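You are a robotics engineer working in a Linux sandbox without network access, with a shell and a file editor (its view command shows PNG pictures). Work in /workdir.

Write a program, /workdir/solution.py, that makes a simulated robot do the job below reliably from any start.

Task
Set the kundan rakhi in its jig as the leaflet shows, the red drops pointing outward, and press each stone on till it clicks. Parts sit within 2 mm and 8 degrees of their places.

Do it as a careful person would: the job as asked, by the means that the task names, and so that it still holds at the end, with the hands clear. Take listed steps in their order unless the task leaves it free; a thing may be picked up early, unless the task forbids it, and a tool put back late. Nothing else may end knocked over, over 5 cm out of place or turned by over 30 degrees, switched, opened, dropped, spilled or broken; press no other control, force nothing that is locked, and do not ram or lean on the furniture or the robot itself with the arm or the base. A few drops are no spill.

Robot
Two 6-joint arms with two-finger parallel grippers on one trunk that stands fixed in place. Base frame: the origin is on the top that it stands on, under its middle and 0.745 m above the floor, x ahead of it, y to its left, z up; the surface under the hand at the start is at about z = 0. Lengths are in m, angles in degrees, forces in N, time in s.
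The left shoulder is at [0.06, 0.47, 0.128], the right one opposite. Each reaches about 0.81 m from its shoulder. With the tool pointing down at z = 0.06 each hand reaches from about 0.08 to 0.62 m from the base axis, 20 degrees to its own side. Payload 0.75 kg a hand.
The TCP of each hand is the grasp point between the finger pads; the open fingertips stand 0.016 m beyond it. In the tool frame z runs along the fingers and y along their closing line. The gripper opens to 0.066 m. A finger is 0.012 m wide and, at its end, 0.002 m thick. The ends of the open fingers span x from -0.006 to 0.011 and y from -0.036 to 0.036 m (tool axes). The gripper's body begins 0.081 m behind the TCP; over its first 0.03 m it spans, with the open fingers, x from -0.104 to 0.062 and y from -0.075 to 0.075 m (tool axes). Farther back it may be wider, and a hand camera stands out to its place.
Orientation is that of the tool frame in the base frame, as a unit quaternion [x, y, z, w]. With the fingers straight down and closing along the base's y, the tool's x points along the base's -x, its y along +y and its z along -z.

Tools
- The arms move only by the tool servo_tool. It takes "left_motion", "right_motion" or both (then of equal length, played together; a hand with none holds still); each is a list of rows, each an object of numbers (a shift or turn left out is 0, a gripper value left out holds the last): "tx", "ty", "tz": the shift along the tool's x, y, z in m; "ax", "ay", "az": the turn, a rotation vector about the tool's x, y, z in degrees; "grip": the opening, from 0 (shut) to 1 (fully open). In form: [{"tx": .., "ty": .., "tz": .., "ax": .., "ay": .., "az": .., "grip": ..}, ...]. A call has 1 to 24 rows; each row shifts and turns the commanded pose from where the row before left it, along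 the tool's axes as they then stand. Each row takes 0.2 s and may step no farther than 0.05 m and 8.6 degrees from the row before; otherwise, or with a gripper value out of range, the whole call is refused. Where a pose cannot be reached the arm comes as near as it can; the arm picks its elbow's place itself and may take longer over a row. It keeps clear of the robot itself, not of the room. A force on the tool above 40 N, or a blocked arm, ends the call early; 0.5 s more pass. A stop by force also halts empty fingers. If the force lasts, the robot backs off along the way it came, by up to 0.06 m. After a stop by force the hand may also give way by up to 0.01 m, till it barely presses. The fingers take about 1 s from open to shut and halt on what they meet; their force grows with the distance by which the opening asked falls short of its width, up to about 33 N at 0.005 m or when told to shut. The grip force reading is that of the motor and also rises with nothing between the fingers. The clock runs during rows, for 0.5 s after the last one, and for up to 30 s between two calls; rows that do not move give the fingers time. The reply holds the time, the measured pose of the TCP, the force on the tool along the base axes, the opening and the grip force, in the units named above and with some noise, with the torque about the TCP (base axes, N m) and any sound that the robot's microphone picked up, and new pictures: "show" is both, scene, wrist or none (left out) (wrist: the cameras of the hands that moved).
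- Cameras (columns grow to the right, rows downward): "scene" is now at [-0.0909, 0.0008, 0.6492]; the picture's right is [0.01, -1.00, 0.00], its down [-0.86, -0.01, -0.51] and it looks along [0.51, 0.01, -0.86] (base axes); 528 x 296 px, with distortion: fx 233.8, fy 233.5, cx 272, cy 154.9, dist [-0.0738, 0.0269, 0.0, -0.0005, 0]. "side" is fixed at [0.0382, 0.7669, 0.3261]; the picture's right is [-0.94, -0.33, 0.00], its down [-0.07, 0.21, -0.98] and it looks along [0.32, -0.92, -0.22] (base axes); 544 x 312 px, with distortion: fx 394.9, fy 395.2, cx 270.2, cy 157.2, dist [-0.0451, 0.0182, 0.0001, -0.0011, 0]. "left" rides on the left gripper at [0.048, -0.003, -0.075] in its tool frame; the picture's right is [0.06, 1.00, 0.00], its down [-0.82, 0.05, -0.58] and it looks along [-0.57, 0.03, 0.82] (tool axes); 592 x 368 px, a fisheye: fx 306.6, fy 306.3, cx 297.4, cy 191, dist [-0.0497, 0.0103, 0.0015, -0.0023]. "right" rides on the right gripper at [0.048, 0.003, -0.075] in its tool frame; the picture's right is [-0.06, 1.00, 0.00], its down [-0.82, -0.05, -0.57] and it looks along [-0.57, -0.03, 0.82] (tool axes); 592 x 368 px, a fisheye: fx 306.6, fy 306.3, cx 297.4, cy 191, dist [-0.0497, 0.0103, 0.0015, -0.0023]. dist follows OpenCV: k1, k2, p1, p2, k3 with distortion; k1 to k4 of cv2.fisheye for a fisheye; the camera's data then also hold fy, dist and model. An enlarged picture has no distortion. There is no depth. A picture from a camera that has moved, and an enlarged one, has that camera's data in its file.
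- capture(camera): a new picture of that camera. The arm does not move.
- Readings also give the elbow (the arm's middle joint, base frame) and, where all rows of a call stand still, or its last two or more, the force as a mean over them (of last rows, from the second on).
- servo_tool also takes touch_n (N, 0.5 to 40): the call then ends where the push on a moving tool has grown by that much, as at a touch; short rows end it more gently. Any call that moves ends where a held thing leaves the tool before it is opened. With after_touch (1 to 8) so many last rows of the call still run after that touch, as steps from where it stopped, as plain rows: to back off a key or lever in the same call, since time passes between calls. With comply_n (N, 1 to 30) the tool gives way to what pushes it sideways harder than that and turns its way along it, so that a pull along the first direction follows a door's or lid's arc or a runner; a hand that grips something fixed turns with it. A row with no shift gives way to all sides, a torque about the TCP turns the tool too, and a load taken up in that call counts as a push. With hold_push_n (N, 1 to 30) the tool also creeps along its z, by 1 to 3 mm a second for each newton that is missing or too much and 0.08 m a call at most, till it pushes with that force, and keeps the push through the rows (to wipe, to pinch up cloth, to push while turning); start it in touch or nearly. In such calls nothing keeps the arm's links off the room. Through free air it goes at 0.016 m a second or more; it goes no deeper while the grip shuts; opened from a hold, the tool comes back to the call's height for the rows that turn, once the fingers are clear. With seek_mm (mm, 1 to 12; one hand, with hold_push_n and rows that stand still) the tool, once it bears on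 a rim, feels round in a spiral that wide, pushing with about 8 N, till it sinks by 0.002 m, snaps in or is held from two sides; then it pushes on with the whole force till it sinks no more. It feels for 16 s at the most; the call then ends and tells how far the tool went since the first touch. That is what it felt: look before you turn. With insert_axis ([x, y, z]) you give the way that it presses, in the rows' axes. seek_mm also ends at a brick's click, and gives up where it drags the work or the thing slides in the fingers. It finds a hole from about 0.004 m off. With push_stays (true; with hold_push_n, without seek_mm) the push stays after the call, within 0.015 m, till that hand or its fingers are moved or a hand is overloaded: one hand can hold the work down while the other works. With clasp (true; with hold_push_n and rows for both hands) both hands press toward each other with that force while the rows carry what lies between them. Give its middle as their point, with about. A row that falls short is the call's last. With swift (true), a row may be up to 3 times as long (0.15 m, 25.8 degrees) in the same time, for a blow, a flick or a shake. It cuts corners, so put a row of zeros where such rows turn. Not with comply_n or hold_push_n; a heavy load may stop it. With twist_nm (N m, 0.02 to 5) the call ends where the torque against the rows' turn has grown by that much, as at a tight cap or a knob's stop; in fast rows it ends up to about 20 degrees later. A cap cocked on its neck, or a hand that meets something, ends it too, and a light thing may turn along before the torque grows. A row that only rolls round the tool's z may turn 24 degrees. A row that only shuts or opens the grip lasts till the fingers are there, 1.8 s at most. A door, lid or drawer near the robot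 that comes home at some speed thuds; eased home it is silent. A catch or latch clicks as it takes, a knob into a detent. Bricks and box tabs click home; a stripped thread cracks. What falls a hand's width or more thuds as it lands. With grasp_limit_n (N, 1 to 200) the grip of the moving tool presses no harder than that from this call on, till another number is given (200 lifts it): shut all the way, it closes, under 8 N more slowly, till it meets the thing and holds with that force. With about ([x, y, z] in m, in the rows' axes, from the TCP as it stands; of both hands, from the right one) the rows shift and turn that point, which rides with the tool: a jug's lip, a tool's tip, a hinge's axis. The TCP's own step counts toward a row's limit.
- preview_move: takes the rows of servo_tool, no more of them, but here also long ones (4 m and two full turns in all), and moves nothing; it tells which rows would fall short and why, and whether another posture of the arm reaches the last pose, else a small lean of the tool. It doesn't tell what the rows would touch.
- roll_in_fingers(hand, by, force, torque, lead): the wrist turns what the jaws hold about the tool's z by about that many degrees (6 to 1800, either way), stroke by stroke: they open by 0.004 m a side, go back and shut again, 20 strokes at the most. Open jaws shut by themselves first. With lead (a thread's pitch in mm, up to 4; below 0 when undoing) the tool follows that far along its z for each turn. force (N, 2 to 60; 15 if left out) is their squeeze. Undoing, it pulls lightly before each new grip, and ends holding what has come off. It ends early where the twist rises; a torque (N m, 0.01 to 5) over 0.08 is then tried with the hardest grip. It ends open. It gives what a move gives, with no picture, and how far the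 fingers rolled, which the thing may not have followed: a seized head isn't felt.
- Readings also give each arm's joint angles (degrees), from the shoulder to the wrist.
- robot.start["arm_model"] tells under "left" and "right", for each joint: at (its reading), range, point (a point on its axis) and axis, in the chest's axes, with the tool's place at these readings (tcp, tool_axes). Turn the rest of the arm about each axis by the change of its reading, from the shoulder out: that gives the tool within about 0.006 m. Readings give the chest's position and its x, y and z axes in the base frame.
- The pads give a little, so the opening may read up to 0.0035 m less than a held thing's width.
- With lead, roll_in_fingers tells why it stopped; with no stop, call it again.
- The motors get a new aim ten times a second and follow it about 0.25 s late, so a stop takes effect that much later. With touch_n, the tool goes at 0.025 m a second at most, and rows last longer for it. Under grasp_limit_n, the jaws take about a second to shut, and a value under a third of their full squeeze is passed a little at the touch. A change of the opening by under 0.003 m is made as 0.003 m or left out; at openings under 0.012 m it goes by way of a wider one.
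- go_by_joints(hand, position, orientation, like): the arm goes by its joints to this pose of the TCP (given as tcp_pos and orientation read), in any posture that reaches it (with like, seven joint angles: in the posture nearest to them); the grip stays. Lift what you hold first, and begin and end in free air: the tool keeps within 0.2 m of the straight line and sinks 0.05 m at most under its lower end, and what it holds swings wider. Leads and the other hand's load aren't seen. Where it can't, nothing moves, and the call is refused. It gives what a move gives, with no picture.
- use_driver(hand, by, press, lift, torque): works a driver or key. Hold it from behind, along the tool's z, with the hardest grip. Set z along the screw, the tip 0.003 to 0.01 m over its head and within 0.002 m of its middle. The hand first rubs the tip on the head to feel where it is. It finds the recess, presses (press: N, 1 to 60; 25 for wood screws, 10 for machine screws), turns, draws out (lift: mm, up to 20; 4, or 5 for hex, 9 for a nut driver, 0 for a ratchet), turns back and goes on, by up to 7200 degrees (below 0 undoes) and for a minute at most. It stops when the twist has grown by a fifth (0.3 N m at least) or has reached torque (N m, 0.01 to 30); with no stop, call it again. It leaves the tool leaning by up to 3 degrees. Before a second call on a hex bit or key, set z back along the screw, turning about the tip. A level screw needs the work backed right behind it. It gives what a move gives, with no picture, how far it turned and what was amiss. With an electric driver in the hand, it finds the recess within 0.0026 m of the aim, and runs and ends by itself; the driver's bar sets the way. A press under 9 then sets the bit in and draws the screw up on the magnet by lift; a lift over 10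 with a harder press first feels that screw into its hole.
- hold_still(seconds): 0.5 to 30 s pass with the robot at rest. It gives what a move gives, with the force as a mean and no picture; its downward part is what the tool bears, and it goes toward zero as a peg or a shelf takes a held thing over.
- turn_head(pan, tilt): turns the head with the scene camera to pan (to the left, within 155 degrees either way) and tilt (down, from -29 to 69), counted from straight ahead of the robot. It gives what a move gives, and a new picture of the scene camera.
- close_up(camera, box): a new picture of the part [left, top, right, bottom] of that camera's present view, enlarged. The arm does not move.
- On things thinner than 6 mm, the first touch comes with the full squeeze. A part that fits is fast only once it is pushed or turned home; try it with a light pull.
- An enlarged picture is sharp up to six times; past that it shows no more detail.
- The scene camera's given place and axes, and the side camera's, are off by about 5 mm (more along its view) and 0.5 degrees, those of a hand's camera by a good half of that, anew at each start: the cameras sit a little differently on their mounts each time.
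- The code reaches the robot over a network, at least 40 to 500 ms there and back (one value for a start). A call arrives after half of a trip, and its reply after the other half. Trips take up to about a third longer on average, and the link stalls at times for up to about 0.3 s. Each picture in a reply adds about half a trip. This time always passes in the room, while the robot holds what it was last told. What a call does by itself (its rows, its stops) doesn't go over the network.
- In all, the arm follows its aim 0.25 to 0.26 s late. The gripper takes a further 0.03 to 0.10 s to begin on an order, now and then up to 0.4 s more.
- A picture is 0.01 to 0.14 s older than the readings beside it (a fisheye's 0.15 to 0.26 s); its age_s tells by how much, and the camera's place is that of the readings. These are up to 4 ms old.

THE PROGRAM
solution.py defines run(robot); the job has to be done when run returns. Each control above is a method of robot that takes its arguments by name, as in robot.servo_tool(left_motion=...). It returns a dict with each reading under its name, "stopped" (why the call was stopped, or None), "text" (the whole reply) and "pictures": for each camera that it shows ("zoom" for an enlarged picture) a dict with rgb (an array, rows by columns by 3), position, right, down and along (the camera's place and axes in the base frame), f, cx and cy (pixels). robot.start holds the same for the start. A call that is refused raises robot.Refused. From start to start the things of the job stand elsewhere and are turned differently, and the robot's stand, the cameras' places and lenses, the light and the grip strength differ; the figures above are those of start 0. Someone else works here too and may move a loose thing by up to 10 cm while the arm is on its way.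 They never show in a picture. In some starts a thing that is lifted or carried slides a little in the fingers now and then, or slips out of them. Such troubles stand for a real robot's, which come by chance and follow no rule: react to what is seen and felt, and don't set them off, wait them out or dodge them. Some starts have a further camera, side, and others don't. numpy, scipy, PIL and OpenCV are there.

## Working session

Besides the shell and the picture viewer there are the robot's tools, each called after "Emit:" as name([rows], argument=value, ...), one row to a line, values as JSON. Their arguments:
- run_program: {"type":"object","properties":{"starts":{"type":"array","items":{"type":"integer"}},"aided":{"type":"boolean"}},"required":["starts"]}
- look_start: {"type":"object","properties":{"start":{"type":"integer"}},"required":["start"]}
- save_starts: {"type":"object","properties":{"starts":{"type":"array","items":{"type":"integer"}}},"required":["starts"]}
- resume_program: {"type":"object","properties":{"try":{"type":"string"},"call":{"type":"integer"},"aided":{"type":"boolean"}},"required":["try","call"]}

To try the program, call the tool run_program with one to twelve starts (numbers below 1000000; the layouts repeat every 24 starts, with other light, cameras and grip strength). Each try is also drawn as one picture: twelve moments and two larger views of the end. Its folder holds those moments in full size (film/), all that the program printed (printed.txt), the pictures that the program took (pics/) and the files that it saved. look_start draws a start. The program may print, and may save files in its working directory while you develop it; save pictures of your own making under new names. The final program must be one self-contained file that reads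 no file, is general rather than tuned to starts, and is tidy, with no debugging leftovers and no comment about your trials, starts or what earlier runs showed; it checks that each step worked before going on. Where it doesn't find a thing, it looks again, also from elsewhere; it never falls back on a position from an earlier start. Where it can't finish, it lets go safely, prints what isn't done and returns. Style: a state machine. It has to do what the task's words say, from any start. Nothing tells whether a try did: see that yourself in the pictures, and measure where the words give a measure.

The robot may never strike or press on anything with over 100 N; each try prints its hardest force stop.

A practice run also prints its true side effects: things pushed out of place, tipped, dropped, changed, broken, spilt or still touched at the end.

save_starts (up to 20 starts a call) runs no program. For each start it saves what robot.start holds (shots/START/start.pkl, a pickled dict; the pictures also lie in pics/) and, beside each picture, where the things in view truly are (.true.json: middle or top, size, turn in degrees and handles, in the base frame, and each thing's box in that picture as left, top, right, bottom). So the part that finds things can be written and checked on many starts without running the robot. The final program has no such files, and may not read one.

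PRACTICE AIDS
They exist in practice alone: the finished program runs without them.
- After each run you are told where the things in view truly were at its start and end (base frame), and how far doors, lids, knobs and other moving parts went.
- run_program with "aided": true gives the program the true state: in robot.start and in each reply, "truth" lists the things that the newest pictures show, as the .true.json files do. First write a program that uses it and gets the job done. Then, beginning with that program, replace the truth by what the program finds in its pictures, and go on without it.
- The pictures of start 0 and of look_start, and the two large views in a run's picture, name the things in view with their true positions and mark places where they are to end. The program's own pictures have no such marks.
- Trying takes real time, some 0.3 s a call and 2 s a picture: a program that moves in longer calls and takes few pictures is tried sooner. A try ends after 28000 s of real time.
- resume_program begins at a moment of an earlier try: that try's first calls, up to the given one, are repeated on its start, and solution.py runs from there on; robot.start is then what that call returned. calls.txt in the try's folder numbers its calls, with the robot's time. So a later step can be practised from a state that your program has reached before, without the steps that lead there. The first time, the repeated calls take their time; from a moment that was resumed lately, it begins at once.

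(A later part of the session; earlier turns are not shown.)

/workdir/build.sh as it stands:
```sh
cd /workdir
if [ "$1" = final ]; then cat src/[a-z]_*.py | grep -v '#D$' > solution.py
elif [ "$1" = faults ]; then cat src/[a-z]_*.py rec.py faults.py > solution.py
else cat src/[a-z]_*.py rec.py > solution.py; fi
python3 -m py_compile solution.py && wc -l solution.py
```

```bash
cd /workdir && cat src/d_arm.py src/e_survey.py src/f_plan.py
```

```text
# ----------------------------------------------------------------------- arms

FULL_OPENING = 66.0
WRIST_TO_TCP = 200.0
LONGEST_STRETCH = 600.0
FRICTION_BAND = np.array([0.2, 0.85, 0.5, 0.2, 0.2, 0.15]) * DEGREE
COMPLIANCE = 1 / np.array([43e3, 200e3, 180e3, 10.4e3, 37.1e3, 10.4e3])     # radians per N mm
FREE_PUSH = 3.5     # N that friction alone shows on the way down
TOUCH_PUSH = 2.5    # N more that tell of a touch


class Setback(Exception):
    """A step did not go as it should."""


def rows_for(change):
    """The rows of servo_tool that add up to a change of pose, in a straight line."""
    ahead, twist = np.split(vector_of(change), 2)
    count = int(max(np.linalg.norm(ahead) / 45, np.linalg.norm(twist) / (8 * DEGREE))) + 1
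    steps = [motion(np.r_[0, 0, 0, -twist * k / count])[:3, :3] @ ahead for k in range(count)]
    return [dict(zip(("tx", "ty", "tz", "ax", "ay", "az"), (np.r_[step / 1000, twist / DEGREE] / count).tolist()))
            for step in steps]


class Chain:
    """The kinematics of one arm."""

    def __init__(self, model, chest):
        self.used = [k for k, axis in enumerate(model["axis"]) if any(axis)]
        self.rest = np.array(model["at"])[self.used] * DEGREE
        self.points = (np.array(model["point"])[self.used] + chest) * 1000
        axes = np.array(model["axis"])[self.used]
        self.axes = axes / np.linalg.norm(axes, axis=1, keepdims=True)
        self.limits = np.array(model["range"])[self.used] * DEGREE
        self.home = pose(Rotation.from_matrix(np.array(model["tool_axes"]).T).as_matrix(),
                         (np.array(model["tcp"]) + chest) * 1000)
        self.shoulder = self.points[1]

    def forward(self, joints):
        """The tool's pose, and its motion about the base's origin for each joint."""
        link, axes, points = np.eye(4), [], []
        for axis, point, angle in zip(self.axes, self.points, joints - self.rest):
            axes.append(link[:3, :3] @ axis)
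            points.append(link[:3, :3] @ point + link[:3, 3])
            rotation = cv2.Rodrigues(axis * angle)[0]
            link = link @ pose(rotation, point - rotation @ point)
        return link @ self.home, np.c_[np.cross(points, axes), axes].T

    def tool(self, joints):
        return self.forward(joints)[0]

    def stretch(self, tool):
        return np.linalg.norm(carry(tool, (0, 0, -WRIST_TO_TCP)) - self.shoulder)

    def solve(self, goal, joints=None):
        """The joint angles for a tool pose, or None."""
        if joints is None:
            toward = goal[:2, 3] - self.shoulder[:2]
            joints = np.array([np.arctan2(toward[1], toward[0]) * self.axes[0, 2], 0.4, 1.3, 0, 1.4, 0])
            joints[5] = heading(inverse(self.tool(joints)) @ goal) * DEGREE * np.sign(
                self.axes[5] @ self.home[:3, 2])
        for _ in range(40):
            tool, jacobian = self.forward(joints)
            miss = vector_of(inverse(tool) @ goal)
            if abs(miss).max() < 1e-5:
                return np.r_[joints[:5], wrapped(joints[5], 2 * np.pi)]
            step = np.linalg.lstsq(adjoint(inverse(tool)) @ jacobian, miss, rcond=None)[0]
            joints = joints + step * min(1, 0.4 / abs(step).max())
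        return None


class Arm:
    """One arm with its gripper and camera. Poses are true ones: the readings, less their errors."""

    def __init__(self, robot, side):
        self.robot, self.side = robot, side
        self.chain = Chain(robot.start["arm_model"][side], np.array(robot.start["chest position"]))
        self.lens = robot.start["pictures"][side]
        self.take(robot.start)
        self.given_mount = inverse(self.chain.tool(self.joints)) @ camera_pose(self.lens)
        self.mount = self.given_mount
        self.offsets = np.zeros(6)
        self.aim = self.chain.tool(self.joints)
        self.sag = np.array([0, -0.45, 0, 0, 0, 0]) * DEGREE
        self.clicked = False

    def take(self, reply):
        read = pose(Rotation.from_quat(reply[self.side + "_orientation"]).as_matrix(),
                    np.array(reply[self.side + "_tcp_pos"]) * 1000)
        rounded = np.array(reply[self.side + "_joint angles"])[self.chain.used] * DEGREE
        exact = self.chain.solve(read, rounded)
        self.joints = rounded if exact is None else exact
        self.width = reply[self.side + "_width"] * 1000
        self.push = reply[self.side + "_wrist_force"][2]

    @property
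    def tool(self):
        return self.chain.tool(self.joints + self.offsets)

    def fingers(self):
        return moved(finger_shape(self.width), self.tool)

    def joints_for(self, goal, stretch=591.0, margin=8.0):
        """The readings at which the tool has a pose, or None if it is out of reach."""
        joints = self.chain.solve(goal) if self.chain.stretch(goal) <= stretch else None
        if joints is None:
            return None
        joints = wrapped(joints - self.offsets, 2 * np.pi)
        low, high = self.chain.limits.T
        return joints if ((joints > low + margin * DEGREE) & (joints < high - margin * DEGREE)).all() else None

    def near(self, goal, joints=None):
        """The readings for a pose close to given ones."""
        joints = self.joints if joints is None else joints
        exact = self.chain.solve(goal, joints + self.offsets)
        if exact is None:
            raise Setback("out of reach")
        return joints + wrapped(exact - self.offsets - joints, 2 * np.pi)

    def outward(self, goal):
        way = np.r_[goal[:2, 3] - self.chain.shoulder[:2], 0]
        return way / np.linalg.norm(way)

    def drawn_in(self, goal):
        """A pose, shifted toward the shoulder if it is too far."""
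        return shift(*-1.1 * max(self.chain.stretch(goal) - LONGEST_STRETCH, 0) * self.outward(goal)) @ goal

    def play(self, rows):
        reply = self.robot.servo_tool(**{self.side + "_motion": rows})
        self.take(reply)
        self.clicked |= any(sound in str(reply.get("heard")) for sound in ("snap", "click"))
        if reply.get("heard"): self.robot.say("  heard", reply["heard"])  #D
        if "leant" in reply["text"]: self.robot.say("  LEANT")  #D
        if reply["stopped"]:
            self.aim = self.chain.tool(self.joints)
            raise Setback(reply["stopped"])
        if "out of reach" in reply["text"]:
            self.aim = self.chain.tool(self.joints + self.sag)
            raise Setback("the arm fell short")

    def send(self, aims, opening=None, rest=1):
        """Plays a path of the motors' aims, given as joint angles."""
        poses = [self.aim, *map(self.chain.tool, aims)]
        rows = [row for before, after in zip(poses, poses[1:]) for row in rows_for(inverse(before) @ after)]
        rows += [{"tx": 0.0} for _ in range(rest)]
        if opening is not None:
            rows[0]["grip"] = float(np.clip(opening / FULL_OPENING, 0, 1))
        for first in range(0, len(rows), 24):
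            self.play(rows[first:first + 24])
        self.aim = poses[-1]

    def grip(self, opening):
        self.send([], opening, rest=4)

    def follow(self, path, opening=None):
        """Moves through free air along joint readings, aiming past each joint's friction and sag."""
        aims, lead = [], self.sag + 1
        for before, after in zip([self.joints, *path], path):
            last, lead = lead, self.sag + FRICTION_BAND * np.clip((after - before) / (0.05 * DEGREE), -1, 1)
            if abs(lead - last)[1:3].max() > FRICTION_BAND[2]:
                aims.append(before + lead)
            aims.append(after + lead)
        self.send(aims, opening)
        slid = abs(after - before) > 0.1 * DEGREE
        self.sag = np.clip(self.sag + 0.6 * slid * np.clip(after - self.joints, -DEGREE, DEGREE),
                           -2 * DEGREE, 2 * DEGREE)

    def go(self, *goals, opening=None):
        """Moves in straight lines, turning the wrist the way its joints allow."""
        path = [self.joints]
        for goal in map(self.drawn_in, goals):
            start, end = path[-1], self.joints_for(goal, LONGEST_STRETCH + 2, margin=0)
            if end is None:
                raise Setback("out of reach")
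            here = self.chain.tool(start + self.offsets)[:3, 3]
            count = int(max(np.linalg.norm(goal[:3, 3] - here) / 35, abs(end - start).max() / (7 * DEGREE))) + 1
            for share in np.arange(1, count + 1) / count:
                between = start + (end - start) * share
                turned = self.chain.tool(between + self.offsets)[:3, :3]
                path.append(self.near(self.drawn_in(pose(turned, here + (goal[:3, 3] - here) * share)), between))
        self.follow(path[1:], opening)

    def gap(self, goal, point):
        """How far a point of the tool lies from where it is at a pose."""
        return carry(self.tool, point) - carry(goal, point)

    def creep(self, goal, point, aside, height, steps=6, stride=6.0):
        """Sinks a point of the tool to where it is at a pose, or till it touches; tells if it got there."""
        touching = max(self.push, FREE_PUSH) + TOUCH_PUSH
        for step in range(steps + 1):
            gap = self.gap(goal, point)
            if stride < 6: self.robot.say("     creep", gap, self.push)  #D
            if np.hypot(*gap[:2]) < aside and abs(gap[2]) < height:
                return True
            aim = self.chain.solve(shift(*-0.65 * np.r_[gap[:2], min(gap[2], stride)]) @ self.aim, self.joints)
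            if step == steps or gap[2] < -height or aim is None or self.push > touching:
                return False
            self.send([aim], rest=0)

    def settle(self, goal, point, aside, height):
        """As creep, from free air. Friction makes a joint that turns back lag widely,
        so the tool comes down at a slant and creeps on the same way."""
        slant = carry(turn(z=45), 2.1 * self.outward(goal)) + [0, 0, 6]
        for slack in (1, 1.3, 1.6, 2, 2.5, 3, 3.5):
            self.follow([self.near(self.drawn_in(shift(*slant * share) @ goal)) for share in (2.7, 1.6, 1)])
            first = self.gap(goal, point) - slant  #D
            if self.creep(goal, point, aside * slack, height * slack):
                self.robot.say("  settled", slack, first, self.gap(goal, point), round(self.chain.stretch(goal)))  #D
                return
        raise Setback("the hand does not get to its place")

    def push_till_click(self, point, most):
        """Pushes down at a point of the tool, harder and harder, and then eases off without lifting."""
        tool, motions = self.chain.forward(self.joints + self.offsets)
        down = np.array([0, 0, -1.0])
        give = COMPLIANCE * (motions.T @ np.r_[down, np.cross(carry(tool, point), down)])
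        friction = FRICTION_BAND * np.sign(give) * [0, 1, 1, 0, 0, 0]
        start = self.joints + self.sag
        for force in range(1, most + 2, 3):
            if self.clicked or self.push > most - 3:
                break
            self.send([start + friction + give * force])
            self.robot.say("     push", force, carry(self.tool, point) - carry(tool, point), self.push)  #D
        self.send([start + 0.6 * friction])
        self.robot.say("     eased", carry(self.tool, point) - carry(tool, point), self.push)  #D

    def look(self, point, radius):
        """An enlarged picture of what lies within a radius of a point."""
        camera = self.tool @ self.mount
        reply = self.robot.close_up(camera=self.side, box=box_around(self.lens, camera, point, radius))
        view = View(reply["pictures"]["zoom"], np.linalg.norm(point - camera[:3, 3]))
        exact = self.chain.solve(view.camera @ inverse(self.given_mount), self.joints)
        if exact is not None:
            self.joints = exact
        view.camera = self.tool @ self.mount
        return view


class Calibration:
    """Finds an arm's zero errors, its camera's mount and the backing's place from all sightings."""

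    SIGMAS = np.r_[10, 10, 10, 1e-5, 1e-5, 1.0, [3 * DEGREE] * 6, [4] * 3, [0.35 * DEGREE] * 3]

    def __init__(self, arm, backing):
        self.arm, self.backing, self.first = arm, backing, backing
        self.sightings = []

    def add(self, view, fit, of_fingers=False):
        slack = spread(0.1, 0.3) if of_fingers else spread(0.2, 0.15)
        weight = fit.information @ np.linalg.inv(np.eye(6) + slack @ fit.information)
        self.sightings.append((None if of_fingers else self.arm.joints, inverse(view.camera) @ fit.pose, weight))
        for _ in range(3):
            self.improve()

    def improve(self):
        arm = self.arm
        state = np.r_[vector_of(inverse(self.first) @ self.backing), arm.offsets,
                      vector_of(inverse(arm.given_mount) @ arm.mount)]
        normal, gradient = np.diag(self.SIGMAS ** -2), state / self.SIGMAS ** 2
        for joints, seen, weight in self.sightings:
            jacobian = np.zeros((6, 18))
            jacobian[:, 12:] = adjoint(inverse(seen))
            if joints is None:
                miss = vector_of(arm.mount @ seen)
            else:
                tool, motions = arm.chain.forward(joints + arm.offsets)
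                miss = vector_of(inverse(self.backing) @ tool @ arm.mount @ seen)
                jacobian[:, :12] = np.c_[-np.eye(6), adjoint(inverse(self.backing)) @ motions]
            trust = weight / (1 + miss @ weight @ miss / 50)
            normal += jacobian.T @ trust @ jacobian
            gradient += jacobian.T @ trust @ miss
        step = -np.linalg.solve(normal, gradient)
        self.backing = self.backing @ motion(step[:6])
        arm.offsets = arm.offsets + step[6:12]
        arm.mount = arm.mount @ motion(step[12:])


# --------------------------------------------------------------------- survey

# The share of a thing's patch that its telling surface takes at the least.
SHARES = {"wood": 1.0, "gold": 0.45, "white": 0.15, "red": 0.15, "green": 0.15}


@dataclass
class Patch:
    """Something that stands out from its ground, as seen from straight above."""
    middle: np.ndarray
    width: float
    shares: dict
    ground: str

    def doubt(self, width, surface):
        """How unlike it is to a thing of a given width and surface that lies on the mat."""
        colour = 3 * max(1 - self.shares[surface] / SHARES[surface], 0)
        foreign = 3 * min(max(self.shares[gem] / SHARES[gem] for gem in {"red", "green"} - {surface}), 1)
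        size = (self.width - width - 3) / (1.5 + 0.04 * width)
        return colour ** 2 + foreign ** 2 + size ** 2 + 6 * (self.ground != "mat")


def chart_of(views, middle, reach, step):
    """A level around a point: its points, and their tones against those of the mat."""
    across = np.arange(-reach, reach, step)
    points = np.dstack([*np.meshgrid(across, across), np.zeros((len(across),) * 2)]) + middle
    tones, margins = np.zeros(points.shape, np.float32), np.zeros(points.shape[:2])
    for view in views:
        pixels = view.project(points).astype(np.float32)
        margin = np.minimum(pixels, view.size - 1 - pixels).min(2)
        better = margin > margins
        tones[better] = cv2.remap(view.tone, pixels, None, cv2.INTER_LINEAR)[better, :3]
        margins[better] = margin[better]
    seen = tones[margins > 0]
    tones -= np.median(seen[seen[:, 2] < np.percentile(seen[:, 2], 20)], 0)
    tones[margins <= 0] = TONES["table"]
    return points, tones


def patches_on(views, middle, reach, step):
    """What stands out within reach of a point, taken to lie at that point's height."""
    def worked(image, operation, diameter):
        return cv2.morphologyEx(image, operation, cv2.getStructuringElement(cv2.MORPH_ELLIPSE, (diameter,) * 2))

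    points, tones = chart_of(views, middle, reach, step)
    light = tones[..., 2].copy()
    tones[..., 2] -= worked(worked(light, cv2.MORPH_CLOSE, 15 // step), cv2.MORPH_OPEN, 75 // step)
    marked = np.uint8((np.hypot(tones[..., 0], tones[..., 1]) > 0.27) | (tones[..., 2] > 0.5))
    marked = worked(marked, cv2.MORPH_CLOSE, 3)
    _, holes, sizes, _ = cv2.connectedComponentsWithStats(1 - marked, connectivity=4)
    marked[sizes[holes, cv2.CC_STAT_AREA] < (40 / step) ** 2] = 1
    count, labels = cv2.connectedComponents(worked(marked, cv2.MORPH_OPEN, 9))
    depth = cv2.distanceTransform(marked, cv2.DIST_L2, 5)
    surfaces = np.array([TONES[surface] / np.linalg.norm(TONES[surface]) for surface in SHARES])
    patches = []
    for own in (labels == label for label in range(1, count)):
        width = (2 * depth[own].max() - 1) * step
        if np.ptp(points[own], axis=0).max() < 1.6 * width + 25:
            amounts = tones[own] @ surfaces.T
            shares = np.bincount(amounts.argmax(1), amounts.max(1) > 0.4, len(SHARES)) / own.sum()
            beside = (worked(np.uint8(own), cv2.MORPH_DILATE, 21 // step) > 0) & ~own
            patches.append(Patch(points[own].mean(0), width, dict(zip(SHARES, shares)),
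                                 "table" if np.percentile(light[beside], 75) > 0.55 else "mat"))
    return patches


# ------------------------------------------------------------------- planning

# Corners of the gripper's body in the tool frame.
BODY = np.array(list(product((-104, 62), (-75, 75), (-81, -111))), float)
LEAFLET_FOOT = 165.0
LEAFLET_SLOPE = np.tan(25 * DEGREE)


def strain(arm, tool, backing):
    """How awkward a pose is for an arm; infinite if it is out of reach or too near the leaflet or the table."""
    body = carry(tool, BODY) - backing[:3, 3]
    if (body[:, 0] > LEAFLET_FOOT + LEAFLET_SLOPE * (body[:, 2] + FELT_HEIGHT)).any() or body[:, 2].min() < 15:
        return np.inf
    joints = arm.joints_for(tool)
    if joints is None:
        return np.inf
    return (max(arm.chain.stretch(tool) - 555, 0) / 16) ** 2 + (joints[5] / (150 * DEGREE)) ** 4


def grasps_of(kind):
    """Poses of the tool on a part, each with its cost, the upright ones first."""
    tilts, flips = sorted(range(-32, 33, 4), key=abs), (0, 180) if kind.tips[0] else (0,)
    for tilt, side, flip in product(tilts, range(0, 360, kind.period), flips):
        tips = turn(z=side) @ shift(*kind.tips) @ shift(z=3.5 * abs(np.sin(tilt * DEGREE)))
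        yield (tilt / (8 if kind.is_stone else 11)) ** 2, tips @ turn(z=flip) @ turn(y=tilt) @ DOWN @ shift(*-FINGERTIP)


def best_seat(arm, kind, seat, grasp, backing):
    """Of a seat's equal turns, the easiest one that keeps the fingers off the borders, and its strain."""
    turns = [seat @ turn(z=angle) for angle in range(0, 360, kind.period)]
    return min(((strain(arm, backing @ turned @ grasp, backing), turned) for turned in turns
                if abs((turned @ grasp)[:2, 1] @ seat[:2, 3]) <= 0.4 * np.hypot(*seat[:2, 3])),
               key=lambda option: option[0], default=(np.inf, seat))


def best_grasp(arm, kind, part, seat, backing, failed=()):
    """The grasp with which an arm best takes a part and sets it on its seat, and its cost.
    Grasps like those that have failed cost more."""
    best = np.inf, None
    for cost, grasp in grasps_of(kind):
        cost += 3 * sum(np.linalg.norm(vector_of(inverse(tool) @ part @ grasp)[3:]) < 10 * DEGREE for tool in failed)
        if cost < best[0]:
            cost += strain(arm, part @ grasp, backing)
        if cost < best[0]:
            cost += best_seat(arm, kind, seat, grasp, backing)[0]
        if cost < best[0]:
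            best = cost, grasp
    return best


def facing(arm, point, rotation, distance):
    """The tool's pose at which its camera sees a point from a distance, just clear of the fingertips."""
    ray = FINGERTIP + [8, 0, 0] - arm.mount[:3, 3]
    return shift(*point) @ rotation @ shift(*-arm.mount[:3, 3] - ray * distance / np.linalg.norm(ray))


def varied_views(arm, backing, count):
    """Poses that show the backing with the joints set as differently as can be, the easiest first."""
    options = []
    tilts = [(0, 0), (20, 0), (-20, 0), (0, 20), (0, -25), (15, -20), (-15, -20), (15, 20), (-15, 20), (0, 35)]
    for yaw, tilt, distance in product(range(-173, 180, 30), tilts, (150, 190)):
        tool = facing(arm, backing[:3, 3], turn(z=yaw) @ DOWN @ turn(*tilt), distance)
        tips = carry(tool, FINGERTIP + [[0, 36, 0], [0, -36, 0]])
        cost = strain(arm, tool, backing) if tips[:, 2].min() > backing[2, 3] + 35 else np.inf
        if cost < 6:
            options.append((cost + np.hypot(*tilt) / 10 - distance / 100, arm.joints_for(tool), tool))
    chosen = sorted(options, key=lambda option: option[0])[:1]
    while len(chosen) < min(count, len(options)):
        chosen.append(max(options, key=lambda option: min(
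            np.linalg.norm((option[1] - other[1]) * [1, 1, 1, 1, 1, 0.4]) for other in chosen)))
    return [tool for _, _, tool in chosen[:1] + sorted(chosen[1:], key=lambda option: option[1][5])]
```

```bash
cd /workdir && cat src/g_job.py
```

```text
# -------------------------------------------------------------- state machine

# Heights over the backing's felt.
ON_POST, ON_MAT, ON_TABLE = -7.0, -17.0, -27.0
TRAVEL_HEIGHT = 42.0

CHART_HEIGHT = 19.0
HEAD_TURNS = ((0, 57), (35, 57), (-35, 57), (0, 40), (0, 69), (70, 57), (-70, 57))
JIG_WIDTH = 100.0
MOST_SETBACKS = 12


class Job:
    """Each state is a method that does its step, checks it and returns the next state."""

    def __init__(self, robot):
        self.robot = robot
        self.arms = [Arm(robot, side) for side in ("left", "right")]
        self.arm = None
        self.jig = None
        self.patches = []       # what the head camera saw lying about
        self.backings = {}      # the backing's pose by each arm's own measure
        self.begin(0)

    def begin(self, step):
        self.step = step        # the leaflet's step that is being done
        self.setbacks = 0
        self.refuted = []       # places where the part has been looked for in vain
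        self.failed = []        # the tool's poses at setbacks
        self.part = None        # the part's pose where it lies, or lay last
        self.grasp = None       # the tool's pose on the part, as planned
        self.held = None        # the part's pose in the tool frame, while it is held
        self.seat = None        # the part's pose on the backing
        self.tries = 0          # how often it has been brought there in this grip
        self.placed = False     # whether it has been let go there
        self.tamps = 0

    def run(self):
        state = self.survey
        state = self.robot.resume(self) or state  #D
        while state and self.setbacks < MOST_SETBACKS + 3:
            self.robot.mark(self, state)  #D
            try:
                state = state()
            except (Setback, self.robot.Refused) as setback:
                print(f"Step {self.step + 1}: {setback}")
                self.robot.say("SETBACK", setback)  #D
                self.setbacks += 1
                self.failed += [self.arm.tool] if self.arm else []
                state = self.recover if self.setbacks < MOST_SETBACKS and self.step < len(LEAFLET) else self.finish
        if self.step < len(LEAFLET):
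            print("Not done:", ", ".join(kind.name for kind, _ in LEAFLET[self.step:]))

    @property
    def kind(self):
        return LEAFLET[self.step][0]

    @property
    def backing(self):
        return self.backing_for(self.arm)

    def backing_for(self, arm):
        return self.backings.get(arm, shift(*self.jig[:2], FELT_HEIGHT))

    def built(self):
        """The parts that are set, on the backing. Borders have play, so only stones tell its place."""
        return [solid for kind, seat in LEAFLET[:self.step]
                for solid in moved(kind.shape if kind.is_stone else untraced(kind.shape), seat)]

    def rakhi(self):
        return moved(BACKING + self.built(), self.backing)

    def charted(self, part):
        """Where the head camera sees what the arm finds at a pose."""
        return part[:2, 3] - self.backing[:2, 3] + self.jig[:2]

    def is_holding(self):
        return self.held is not None and abs(self.arm.width + 1.2 - 2 * self.kind.half) < 2

    def off_seat(self, part):
        """How far a pose of the part is from its seat: aside, above and turned."""
        off = inverse(self.backing @ self.seat) @ part
        return np.hypot(*off[:2, 3]), off[2, 3], abs(wrapped(heading(off), self.kind.period))

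    def over_seat(self, height):
        """The tool's pose that holds the part over its seat. An outer stone has to pass close by
        the crystal border, so it is held a little outward and left to its stud to draw in."""
        outward = self.seat[:2, 3] / max(np.hypot(*self.seat[:2, 3]), 1) * min(0.3 + 0.3 * self.tries, 1.2)
        return self.backing @ shift(*outward, height) @ self.seat @ inverse(self.held)

    # Moves and looks that several states share.

    def travel(self, goal, opening=None):
        self.arm.go(raised(self.arm.tool), raised(goal), goal, opening=opening)

    def reach(self, goal, opening=None):
        """Goes straight to a pose if it is close by, and over the top if not."""
        if np.linalg.norm((goal - self.arm.tool)[:2, 3]) > 20 or abs(heading(inverse(self.arm.tool) @ goal)) > 15:
            self.travel(goal, opening)
        else:
            self.arm.go(goal, opening=opening)

    def let_go(self):
        arm = self.arm
        arm.grip(2 * self.kind.half + (6 if self.kind.is_stone else 3.6))
        self.part, self.held = levelled(arm.tool @ self.held), None
        arm.go(shift(z=20) @ arm.tool)
        arm.grip(2 * self.kind.half + 25)

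    def sight(self, shape, guess, radius, uncertainty, reach, around=(), **search):
        view = self.arm.look(guess[:3, 3], radius + reach)
        fit = find_shape(view, shape, guess, uncertainty, reach, around=[*self.arm.fingers(), *around], **search)
        self.robot.sighted(self, view, guess, fit)  #D
        return view, fit

    def sight_part(self, guess, uncertainty, reach, **search):
        """The part's pose close to a guess, or None. A picture tells distance poorly, so the guess has a say."""
        view, fit = self.sight(self.kind.shape, guess, 1.5 * self.kind.half + 3, uncertainty, reach,
                               self.rakhi(), **search)
        ray = guess[:3, 3] - view.camera[:3, 3]
        nearer = ray * (ray @ (guess - fit.pose)[:3, 3]) / (ray @ ray)
        nearer *= min(0.5, 0.8 / max(np.linalg.norm(nearer), 1e-6))
        return shift(*nearer) @ fit.pose if fit.support > GOOD_SUPPORT else None

    def find_part(self, reach, levels):
        """The pose of the part within reach of where it is thought to be, at one of some levels, or None."""
        kind, fits = self.kind, []
        view = self.arm.look(self.part[:3, 3], 1.5 * kind.half + 3 + reach)
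        for solid in moved(self.built(), self.backing):
            view.ignore(solid)
        for level in levels:
            middle = view.on_level(view.project(self.part[:3, 3]), self.backing[2, 3] + level)
            guess, loose = pose(self.part[:3, :3], middle), 1 if level < -5 else 3
            fit = find_shape(view, kind.shape, guess, spread((reach, reach, loose), (loose / 2, loose / 2, 90)), reach,
                             range(0, kind.period, 15 if kind.is_stone else 6), around=self.arm.fingers())
            self.robot.sighted(self, view, guess, fit)  #D
            if fit.support > GOOD_SUPPORT and view.has_colours(kind, fit.pose):
                fits.append(fit)
                if fit.support > CLEAR_SUPPORT:
                    break
        return levelled(max(fits, key=lambda fit: fit.support).pose) if fits else None

    def sight_backing(self):
        in_hand = [] if self.held is None else moved(self.kind.shape, self.arm.tool @ self.held)
        for scale in (1, 3):
            view, fit = self.sight(BACKING + self.built(), levelled(self.backing), 50,
                                   spread(1.5, (0.4, 0.4, 2)) * scale ** 2, 5 * scale, in_hand,
                                   headings=np.array([0, -2, 2, -4, 4]) * scale, rises=(0,) if scale == 1 else (0, 3))
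            if fit.support > GOOD_SUPPORT:
                self.backings[self.arm] = fit.pose
                return view
        raise Setback("the backing is not seen")

    def sight_held(self):
        """Sees how the part lies in the fingers, where a stone may roll; tells if it lay as thought."""
        rolls = range(-36, 37, 6) if self.kind.is_stone else (0,)
        for scale in (1, 3):
            thought = self.arm.tool @ self.held
            part = self.sight_part(thought, spread(scale ** 2, (2 * scale ** 2, 2 * scale ** 2, 20)), 3 * scale,
                                   headings=rolls)
            if part is not None:
                self.held, off = inverse(self.arm.tool) @ part, inverse(thought) @ part
                return np.linalg.norm(off[:3, 3]) < 1.5 and lean(off) < 4 and abs(
                    wrapped(heading(off), self.kind.period)) < 4
        raise Setback(f"the {self.kind.name} is not seen in the fingers")

    def sight_seated(self):
        """How far the part is from its seat, aside and turned, if it lies flat at its level."""
        self.sight_backing()
        part = self.sight_part(self.backing @ self.seat, spread((2, 2, 0.15), (0.3, 0.3, 20)), 4,
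                               headings=range(-36, 37, 6) if self.kind.is_stone else (-8, -4, 0, 4, 8))
        if part is None:
            return np.inf, np.inf
        self.part = levelled(part)
        aside, _, turned = self.off_seat(part)
        self.robot.say("   SEATED", np.array([aside, turned]))  #D
        return aside, turned

    def shows_in_place(self, view, step):
        """Whether a view of the finished rakhi shows the part of a step in its place."""
        kind, seat = LEAFLET[step]
        others = [solid for other, place in LEAFLET if place is not seat for solid in moved(other.shape, place)]
        fit = find_shape(view, kind.shape, self.backing @ seat, spread((2, 2, 0.15), (0.3, 0.3, 10)), 3,
                         around=moved(BACKING + others, self.backing) + self.arm.fingers())
        off = inverse(self.backing @ seat) @ fit.pose
        self.robot.say("   review", kind.name, deg(vector_of(off)), round(fit.support, 2), fit.edges)  #D
        return (fit.support > FAINT_SUPPORT and np.hypot(*off[:2, 3]) < 2
                and (kind in (WHITE, GREEN) or abs(heading(off)) < 8))

    def scene_view(self, box):
        return View(self.robot.close_up(camera="scene", box=box)["pictures"]["zoom"])

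    # The states.

    def survey(self):
        """Finds the jig and what lies around it with the head camera."""
        for arm in self.arms:
            park(arm)
        for pan, tilt in HEAD_TURNS:
            lens = self.robot.turn_head(pan=pan, tilt=tilt)["pictures"]["scene"]
            whole = self.scene_view([0, 0, *lens["rgb"].shape[1::-1]])
            jig = jig_among(patches_on([whole], (300, 0, CHART_HEIGHT), 600, 3))
            if jig is None:
                continue
            views = [self.scene_view(box_around(lens, camera_pose(lens), jig.middle + [x, y, 0], 115))
                     for x, y in product((-60, 110), (-150, 150))]
            self.patches = patches_on(views, jig.middle, 350, 1)
            jig = jig_among(self.patches) or jig
            if self.jig is not None and np.linalg.norm(jig.middle - self.jig) > 8:
                self.backings.clear()
            self.jig = jig.middle
            self.robot.say("  jig", self.jig, len(self.patches))  #D
            return self.choose
        raise Setback("the jig is not seen")

    def choose(self):
        """Picks the part for the leaflet's next step, and the arm and grasp for it."""
        if self.step == len(LEAFLET):
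            return self.review
        kind, seat = LEAFLET[self.step]
        doubts = [patch.doubt(2 * kind.half, kind.surface)
                  + 5 * sum(np.hypot(*patch.middle[:2] - place) < 20 for place in self.refuted)
                  for patch in self.patches]
        options = []
        for doubt, patch in sorted(zip(doubts, self.patches), key=lambda pair: pair[0]):
            if options and doubt > options[0][1] + 3:
                break
            for arm in self.arms:
                backing = self.backing_for(arm)
                part = shift(*(patch.middle - self.jig)[:2], ON_POST) @ levelled(backing)
                cost, grasp = best_grasp(arm, kind, part, seat, backing, self.failed)
                if grasp is not None:
                    options.append((cost + 2 * (arm is not self.arm), doubt, arm, part, grasp))
        if not options:
            raise Setback(f"no {kind.name} is seen within reach")
        cost, doubt, arm, part, grasp = min(options, key=lambda option: option[0])
        self.robot.say("  plan", arm.side, round(cost, 1), round(doubt, 1), part[:3, 3], "tilt", round(180 - lean(grasp)))  #D
        if self.arm not in (None, arm):
            park(self.arm)
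        self.arm = arm
        if arm not in self.backings:
            return self.calibrate
        self.part, self.grasp = part, grasp
        return self.locate

    def calibrate(self):
        """Learns the arm's errors from views of the backing and of its own fingers."""
        arm, shape = self.arm, BACKING + self.built()
        calibration = Calibration(arm, self.backing)
        views = varied_views(arm, self.backing, 10)
        for tool in views:
            self.travel(shift(*calibration.backing[:3, 3] - calibration.first[:3, 3]) @ tool, FULL_OPENING)
            if calibration.sightings:
                view, fit = self.sight(shape, calibration.backing, 52, spread(5, 3), 10,
                                       headings=(-2, 0, 2), rises=(-4, 0, 4))
            else:
                view, fit = self.sight(shape, calibration.backing, 50, spread(15, 6), 30,
                                       headings=range(-42, 43, 6), rises=range(-18, 19, 6))
                fit = fit_shape(view, shape, fit.pose, spread(15, 6), arm.fingers(), reaches=(14, 8, 5, 3, 3))
            if fit.support > GOOD_SUPPORT:
                calibration.add(view, fit)
        if len(calibration.sightings) < 5:
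            raise Setback("the backing is not seen")
        ray = FINGERTIP - arm.mount[:3, 3]
        self.travel(pose(views[0][:3, :3], calibration.backing[:3, 3]) @ shift(*-FINGERTIP - 0.55 * ray))
        for opening in (45, 30):
            arm.grip(opening)
            view = arm.look(carry(arm.tool, FINGERTIP), 32)
            fit = find_shape(view, finger_shape(arm.width), arm.tool, spread(4, 0.4), 10,
                             rises=(-6, -3, 0, 3, 6), around=moved(shape, calibration.backing))
            self.robot.say("   fingers", deg(vector_of(inverse(arm.tool) @ fit.pose)), round(fit.support, 2), fit.edges)  #D
            if fit.support > GOOD_SUPPORT:
                calibration.add(view, fit, of_fingers=True)
        self.backings[arm] = calibration.backing
        self.robot.say("  offsets", np.degrees(arm.offsets), "mount", deg(vector_of(inverse(arm.given_mount) @ arm.mount)), "B", deg(vector_of(self.backing)))  #D
        return self.choose

    def locate(self):
        """Finds the part with the hand camera: on its post, or else anywhere about that place."""
        arm, kind, place = self.arm, self.kind, self.part
        self.travel(shift(z=35) @ place @ self.grasp, 2 * kind.half + 14)
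        part = self.find_part(18, [ON_POST])
        if part is None:
            arm.go(shift(z=50) @ arm.tool, opening=FULL_OPENING)
            part = self.find_part(50, [ON_MAT, 0, ON_POST, STEP, 2 * STEP, 3 * STEP, ON_TABLE])
        if part is None:
            self.refuted.append(self.charted(place))
            self.part = None
            raise Setback(f"the {kind.name} is not where it was thought to be")
        self.part = part
        return self.take

    def take(self):
        """Grips the part at the right height."""
        arm, kind = self.arm, self.kind
        _, grasp = best_grasp(arm, kind, self.part, LEAFLET[self.step][1], self.backing, self.failed)
        if grasp is None:
            self.part = None
            raise Setback(f"the {kind.name} is out of this arm's reach")
        if not kind.is_stone and self.part[2, 3] > self.backing[2, 3] + STEP / 2:
            grasp = shift(z=0.8) @ grasp    # clear of the border beneath it
        self.grasp = grasp
        self.reach(shift(z=14) @ self.part @ grasp, 2 * kind.half + 14)
        for slack in (0, 0.2, 0.5, 1, np.inf):
            self.correct_part()
            arm.settle(self.part @ grasp, FINGERTIP, aside=0.9, height=0.5)
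            self.correct_part()
            self.held, self.tries, arm.clicked = inverse(grasp), 0, False
            arm.grip(0)
            if not self.is_holding():
                raise Setback(f"the fingers did not close on the {kind.name}")
            sunk = -arm.gap(self.part @ grasp, FINGERTIP)[2]
            self.robot.say("   width", round(arm.width - 2 * kind.half, 1), "sunk", round(sunk, 1))  #D
            if -0.7 - slack < sunk < 1.3 + slack:
                break
            self.let_go_in_place()
        self.held = inverse(arm.tool) @ self.part
        self.held[1, 3] = 0
        taken = self.charted(self.part)
        self.patches = [patch for patch in self.patches if np.hypot(*patch.middle[:2] - taken) > 20]
        return self.bring

    def correct_part(self):
        part = self.sight_part(self.part, spread(2, (0.5, 0.5, 3)), 3)
        if part is None:
            raise Setback(f"the {self.kind.name} is not between the fingers")
        self.part = levelled(part)

    def let_go_in_place(self):
        self.arm.grip(2 * self.kind.half + 14)
        self.held = None

    def bring(self):
        """Carries the part to just over its seat."""
        arm, kind = self.arm, self.kind
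        self.tries += 1
        arm.go(shift(z=12) @ arm.tool)
        for _ in range(3):
            _, self.seat = best_seat(arm, kind, LEAFLET[self.step][1], inverse(self.held), self.backing)
            self.reach(self.over_seat(kind.hover + 12))
            if self.sight_held():
                break
        self.sight_backing()
        arm.settle(self.over_seat(kind.hover), self.held[:3, 3], aside=0.6, height=1.0)
        if not self.sight_held():
            raise Setback(f"the {kind.name} has slid in the fingers")
        self.robot.say("   hover", self.off_seat_now())  #D
        return self.press if kind.is_stone else self.lower

    def off_seat_now(self):  #D
        return deg(vector_of(inverse(self.backing @ self.seat) @ self.arm.tool @ self.held))  #D

    def lower(self):
        """Lowers a border or the tile over its step."""
        arm = self.arm
        arm.creep(self.over_seat(1.5), self.held[:3, 3], aside=0.7, height=0.7, steps=10, stride=3.0)
        self.robot.say("   lowered", self.off_seat_now(), arm.push)  #D
        aside, above, _ = self.off_seat(arm.tool @ self.held)
        if above > 3.7 + 0.4 * self.tries or aside > (0.75 + 0.15 * self.tries if above > 2.6 else 2):
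            raise Setback(f"the {self.kind.name} does not go over its step")
        return self.release

    def press(self):
        """Presses a stone on its stud till it clicks."""
        arm = self.arm
        arm.creep(self.over_seat(1.0), self.held[:3, 3], aside=1.5, height=1.0, steps=10, stride=3.0)
        self.robot.say("   lowered", self.off_seat_now(), arm.push)  #D
        if self.off_seat(arm.tool @ self.held)[1] > STUD_HEIGHT + 0.15 * self.tries and not arm.clicked:
            raise Setback(f"the {self.kind.name} does not get down to its stud")
        arm.push_till_click(self.held[:3, 3], most=22)
        aside, above, _ = self.off_seat(arm.tool @ self.held)
        if arm.clicked or self.tries > 1 and aside < 3 and above < 2:
            return self.release
        raise Setback(f"the {self.kind.name} did not click")

    def release(self):
        self.placed = True
        self.let_go()
        return self.inspect

    def inspect(self):
        """Checks that the part sits in its place, and that a stone has clicked."""
        arm, kind = self.arm, self.kind
        if self.setbacks or self.tamps:
            self.reach(shift(z=20 + 3 * self.setbacks) @ self.backing @ self.seat @ self.grasp, 2 * kind.half + 25)
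        aside, turned = self.sight_seated()
        if not arm.clicked and (aside > 0.9 or turned > 5):
            # What lies askew may seem to sit from one side, but not from two.
            arm.go(shift(*arm.tool[:3, 1] * 40 + [0, 0, 10]) @ arm.tool)
            second = self.sight_seated()
            aside, turned = second if aside == np.inf else np.maximum((aside, turned), second)
        if kind.is_stone and not arm.clicked and aside < 2.5 and self.tamps < 2:
            return self.tamp
        if not (arm.clicked or aside < 1.7 and turned < 7):
            self.placed, self.tamps = False, 0
            raise Setback(f"the {kind.name} does not sit in its place")
        if kind.is_stone and not arm.clicked:
            print(f"Not sure: a {kind.name} sits on its stud, but no click was heard")
        self.begin(self.step + 1)
        return self.choose

    def tamp(self):
        """Presses a stone that sits loose on its stud with the fingertips."""
        arm = self.arm
        self.tamps += 1
        top = carry(self.backing @ self.seat, (0, 0, STONE_TOP + 1))
        goal = pose(arm.tool[:3, :3], top) @ shift(*-FINGERTIP)
        arm.grip(0)
        arm.settle(shift(z=4) @ goal, FINGERTIP, aside=0.6, height=1.0)
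        arm.creep(goal, FINGERTIP, aside=1.5, height=0.7, steps=8, stride=3.0)
        arm.push_till_click(FINGERTIP, most=29)
        arm.go(shift(z=15) @ arm.tool)
        return self.inspect

    def review(self):
        """Looks the whole rakhi over, since setting one part may have shifted another."""
        unseen = range(len(LEAFLET))
        for tool in varied_views(self.arm, self.backing, 4):
            self.travel(tool, FULL_OPENING)
            view = self.sight_backing()
            unseen = [step for step in unseen if not self.shows_in_place(view, step)]
            if not unseen:
                break
        for step in unseen:
            print(f"Not done: the {LEAFLET[step][0].name} of step {step + 1} is not seen in its place")
        return self.finish

    def put_down(self):
        """Lays the part on the mat, best behind the jig, to take it anew."""
        arm, kind = self.arm, self.kind
        options = []
        for way, angle in product(range(-150, 181, 30), range(0, 360, 45)):
            spot = turn(z=way) @ shift(JIG_WIDTH / 2 + 1.4 * kind.half + 15, 0, ON_MAT + 1.5) @ turn(z=angle)
            tool = shift(*self.backing[:3, 3]) @ spot @ inverse(self.held)
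            options.append((strain(arm, tool, self.backing) + abs(way) / 30, tool))
        goal = min(options, key=lambda option: option[0])[1]
        self.travel(shift(z=14) @ goal)
        arm.settle(goal, FINGERTIP, aside=3, height=1.0)
        self.let_go()
        return self.locate if self.setbacks < MOST_SETBACKS else self.finish

    def recover(self):
        """Gets the hand clear after a setback and takes the step up again from where it stands."""
        if self.is_holding():
            if self.arm.clicked or self.placed:
                return self.release
            return self.bring if self.tries < 4 else self.put_down
        if self.held is not None:
            self.let_go()
            self.part[2, 3] = min(self.part[2, 3], self.backing[2, 3])
        if self.placed:
            return self.inspect
        return self.survey if self.part is None else self.locate

    def finish(self):
        """Lets go of what is still held and takes the hands clear."""
        if self.is_holding() and not self.arm.clicked and self.setbacks <= MOST_SETBACKS:
            return self.put_down
        if self.held is not None:
            self.let_go()
        for arm in self.arms:
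            park(arm)
        return None


def raised(tool):
    """A tool's pose, lifted till the fingertips pass over everything."""
    lowest = carry(tool, FINGERTIP + [[0, 35, 0], [0, -35, 0]])[:, 2].min()
    return shift(z=max(FELT_HEIGHT + TRAVEL_HEIGHT - lowest, 0)) @ tool


def park(arm):
    place = shift(*arm.chain.shoulder + [270, 0, 130]) @ DOWN
    if np.linalg.norm(arm.tool[:3, 3] - place[:3, 3]) > 30:
        arm.go(shift(z=max(130 - arm.tool[2, 3], 0)) @ arm.tool, place)


def jig_among(patches):
    jig = min(patches, key=lambda patch: patch.doubt(JIG_WIDTH, "red"), default=None)
    return jig if jig and jig.doubt(JIG_WIDTH, "red") < 5 else None


def run(robot):
    robot = Rec(robot)  #D
    try: Job(robot).run()  #D
    except Done: pass  #D
    finally: robot.save()  #D
    return  #D
    Job(robot).run()
```

```bash
cd /workdir && kill -- -$(cat /tmp/bash_jobs.1000/fd8f4f1fcba7/pid); cp -r src old/src_035; sh build.sh final; cat rec.py faults.py; cat lost.py t17.py t18.py
```

```text
1436 solution.py


import pickle, os, sys, types
np.set_printoptions(precision=2, suppress=True, linewidth=200)
RESUME = None
STOP_AT = 99
class Done(BaseException): pass
class _P(pickle.Pickler):
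    def persistent_id(s, o):
        if isinstance(o, Rec): return 'robot'
        if isinstance(o, type) and globals().get(o.__name__) is o and o.__name__ in ('Arm', 'Chain', 'Patch', 'Solid', 'Kind', 'Calibration'): return o.__name__
class Rec:
    def __init__(s, robot):
        s._r = robot; s.start = robot.start; s.Refused = robot.Refused; s.note = None; s.base = 0
        if RESUME: s.start = pickle.load(open(f'/workdir/runs/{RESUME[0]}/log.pkl', 'rb'))[0][2]; s.base = RESUME[1]
        s.log = [('start', {}, s.start, None)]; s.out = open('notes.txt', 'w'); s.now = robot.start.get('t', 0); s.keep = []; s.states = []
    def __getattr__(s, n):
        f = getattr(s._r, n)
        def g(**kw):
            r = f(**kw); d = dict(r)
            d['pictures'] = {c: {k: v for k, v in p.items() if k != 'rgb'} for c, p in r.get('pictures', {}).items()}
            s.log.append((n, kw, d, s.note)); s.now = r.get('t', s.now); return r
        return g
    def say(s, *a):
        print('[%d %.0fs]' % (s.base + len(s.log) - 1, s.now), *a, file=s.out, flush=True)
    def mark(s, job, state):
        import io
        if job.step >= STOP_AT: raise Done
        s.say(state.__name__, job.step, job.kind.name if job.step < 13 else '')
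        lens = [a.__dict__.pop('lens') for a in job.arms]
        b = io.BytesIO(); _P(b).dump(job.__dict__); s.states.append((s.base + len(s.log) - 1, state.__name__, b.getvalue()))
        for a, l in zip(job.arms, lens): a.lens = l
    def resume(s, job):
        import io
        if not RESUME: return None
        st = [x for x in pickle.load(open(f'/workdir/runs/{RESUME[0]}/states.pkl', 'rb')) if x[0] == RESUME[1]]
        st = [x for x in st if x[1] == RESUME[2]] or st
        u = type('U', (pickle.Unpickler,), dict(persistent_load=lambda _, n: s if n == 'robot' else globals()[n]))
        fresh = job.arms
        job.__dict__.update(u(io.BytesIO(st[0][2])).load())
        for a, f in zip(job.arms, fresh): a.__dict__ = {**f.__dict__, **a.__dict__}
        return getattr(job, RESUME[2])
    def sighted(s, job, view, guess, fit):
        f = sys._getframe(2); names = []
        while f.f_code.co_name != 'run': names.append(f.f_code.co_name); f = f.f_back
        tag = '/'.join(n.replace('sight_', '') for n in names[::-1] if n != 'sight_part')
        s.say('  ', tag, deg(vector_of(inverse(guess) @ fit.pose)), round(fit.support, 2), fit.edges)
        a = job.arm
        s.keep.append(dict(tag=tag, call=len(s.log) - 1, side=a.side, camera=view.camera, tool=a.tool, width=a.width, guess=guess, pose=fit.pose, support=fit.support, edges=fit.edges, kind=job.kind.name if job.step < 13 else None, backing=job.backing, step=job.step, held=job.held))
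    def save(s):
        pickle.dump(s.log, open('log.pkl', 'wb')); pickle.dump(s.keep, open('keep.pkl', 'wb')); pickle.dump(s.states, open('states.pkl', 'wb'))
def deg(v): return np.r_[v[:3], np.degrees(v[3:])]


FAULT_KINDS = ['lift', 'way', 'way', 'seat', 'moved', None]
def _inject():
    original = Job.bring
    def bring(job):
        if not hasattr(job, 'fault_plan'):
            rng = np.random.default_rng(int(abs(sum(job.robot.start['left_tcp_pos'])) * 1e4))
            job.fault_plan = {s: (FAULT_KINDS[rng.integers(len(FAULT_KINDS))], rng.random(), rng.integers(1e6)) for s in range(13)}
        what, r, seed = job.fault_plan.pop(job.step, (None, 0, 0))
        arm, kind = job.arm, job.kind
        if what is None: return original(job)
        job.robot.say('FAULT', what, round(r, 2))
        print('FAULT', job.step + 1, what, round(r, 2))
        arm.go(shift(z=12) @ arm.tool)
        if what == 'moved':
            rng = np.random.default_rng(seed); home = job.part; here = job.charted(home)
            for _ in range(2000):
                d = rng.uniform(-100, 100, 2); at = here + d
                if 30 < np.hypot(*d) < 100 and abs(at[0] - job.jig[0]) < 75 - kind.half and abs(at[1] - job.jig[1]) < 190 - kind.half and all(np.hypot(*p.middle[:2] - at) > p.width * .6 + 1.4 * kind.half + 12 for p in job.patches):
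                    goal = shift(*d, ON_MAT - ON_POST + 1.5) @ home @ inverse(job.held)
                    if strain(arm, goal, job.backing) < 6: break
            else: return original(job)
            job.robot.say('FAULT moved by', d)
            job.travel(shift(z=14) @ goal); arm.settle(goal, FINGERTIP, aside=3, height=1.0); job.let_go()
            job.part = home
            return job.locate
        _, job.seat = best_seat(arm, kind, LEAFLET[job.step][1], inverse(job.held), job.backing)
        if what == 'seat': job.reach(job.over_seat(kind.hover + 12))
        if what == 'way':
            a, b = raised(arm.tool), raised(job.over_seat(kind.hover + 12))
            arm.go(a, shift(*(b - a)[:3, 3] * r) @ a)
        arm.grip(2 * kind.half + 4); arm.grip(0)
        return original(job)
    Job.bring = bring
_inject()
from ov import *
KEY={'white stone': 'round stone', 'green stone': 'round stone', 'red drop stone': 'drop stone'}
def cases(*prefixes):
    for p in prefixes:
        for run in sorted(glob.glob(f'runs/{p}*')):
            run=run[5:]
            if not os.path.exists(f'runs/{run}/recs.pkl'): continue
            log,keep,view=load(run)
            for r in pickle.load(open(f'runs/{run}/recs.pkl','rb')):
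                kind=LEAFLET[r['step']][0];r['kind']=kind;r['name']=f"{run[:3]}_{run[9:]}:{r['step']}"
                B=[t for l in log for t in (l[2].get('truth') or []) if t['name']=='rakhi backing'][-1]
                c=[t for v in r['views'] for t in v['truth'] if t['name']==KEY.get(kind.name,kind.name)]
                r['t']=min(c,key=lambda t:np.linalg.norm((np.array(t['centre'])-B['centre'])*1000+r['backing'][:3,3]+[0,0,4]-r['true']))
                def get(i,r=r,view=view):
                    w=r['views'][i];v=view(w['call'],w['camera']);v.distance=np.linalg.norm(w['place']-w['camera'][:3,3]);return v,moved(finger_shape(w['width']),w['tool']),w['place']
                r['get']=get
                r['built']=[s for kk,se in LEAFLET[:r['step'] if r['on_jig'] else 0][:4] for s in moved(untraced(kk.shape),r['backing']@se)]
                yield r
if __name__=='__main__':
    ims=[]
    for r in cases(*sys.argv[1:]):
        v,_,_=r['get'](2);im=cv2.resize(v.colour[...,::-1].astype(np.uint8),(230,230),interpolation=cv2.INTER_AREA)
        cv2.putText(im,f"{r['name']} tilt {r['t']['tilt']}",(3,14),0,.5,(255,255,255),1);ims.append(im)
    while len(ims)%6: ims.append(ims[0]*0)
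    cv2.imwrite('pics/lost.png',np.vstack([np.hstack(ims[i:i+6]) for i in range(0,len(ims),6)]))
from lost import *
from multiprocessing import Pool
cv2.setNumThreads(1)
CASES=[r for r in cases('033','034') if r['name'] not in ('034_3:4','034_10:7')]
def err(r,P):
    c=carry(P,(2.6 if r['kind'] is DROP else 0,0,4.1 if r['kind'].is_stone else 2.5));return c-r['true']-[0,0,3]
def one(i):
    r=CASES[i];kind=r['kind'];v,fing,place=r['get'](0);t=time.time()
    for s in r['built']: v.ignore(s)
    tilts=[(0,0)] if kind.is_stone else [(0,0),*circle(15,6),*circle(29,10)]
    turns=[turn(*tl)@turn(z=a) for tl in tilts for a in range(0,kind.period,15 if kind.is_stone else 6)]
    T=trials_of(v,kind.shape,shift(*place),50,turns,(-10,0,10),fing)
    ok=[k for k,P in enumerate(T) if np.linalg.norm(v.project(err(r,P)+r['true']+[0,0,3])-v.project(r['true']+[0,0,3]))/v.pixels_per_mm(place)<4]
    s=f"{r['name']:10s} tilt {r['t']['tilt']:3d} off {np.linalg.norm((place-r['true'])[:2]):3.0f} rank {ok[:3]} "
    if ok: s+=f"{err(r,T[ok[0]])} lean {lean(T[ok[0]]):.0f} col {v.has_colours(kind,T[ok[0]])}"
    print(s,'%.0fs'%(time.time()-t),flush=True)
    return T
if __name__=='__main__':
    with Pool(2) as p: pickle.dump(p.map(one,range(len(CASES)),1),open('t17.pkl','wb'))
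from t17 import *
def fallen(v,kind,guess,around,behind,K=3):
    tilts=[(0,0)] if kind.is_stone else [(0,0),*circle(15,6),*circle(29,10)]
    turns=[turn(*tl)@turn(z=a) for tl in tilts for a in range(0,kind.period,15 if kind.is_stone else 6)]
    T=trials_of(v,kind.shape,guess,10,turns,(-10,0,10),around)
    fits=[]
    for P in T[:K]:
        for step in (6,3):
            P=trials_of(v,kind.shape,P,3,[turn(x,y,z/2) for x,y,z in product((-step,0,step),repeat=3)],(-step*.7,0,step*.7),around)[0]
        fits.append(fit_shape(v,kind.shape,P,spread(4,6),around+behind))
    return fits
def one(i):
    r=CASES[i];kind=r['kind'];s=f"{r['name']:9s} {r['t']['tilt']:3d}";t=time.time();out=[]
    for j in (1,2):
        v,fing,place=r['get'](j)
        for b in r['built']: v.ignore(b)
        g=shift(*v.on_level(v.project(place),r['backing'][2,3]-5))
        fits=fallen(v,kind,g,fing,v.backdrop(moved(BACKING,r['backing'])+r['built']))
        f=max(fits,key=lambda f:f.merit);out.append(f)
        s+=f" | {np.round(err(r,f.pose),1)} lean {lean(f.pose):.0f} sup {f.support:.2f} {f.edges} #{[x is f for x in fits].index(True)} {'' if v.has_colours(kind,f.pose) else 'NOCOL'}"
    print(s,'%.0fs'%(time.time()-t),flush=True)
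    return out
if __name__=='__main__':
    with Pool(2) as p: pickle.dump(p.map(one,[i for i,r in enumerate(CASES) if not r['kind'].is_stone],1),open('t18.pkl','wb'))
```

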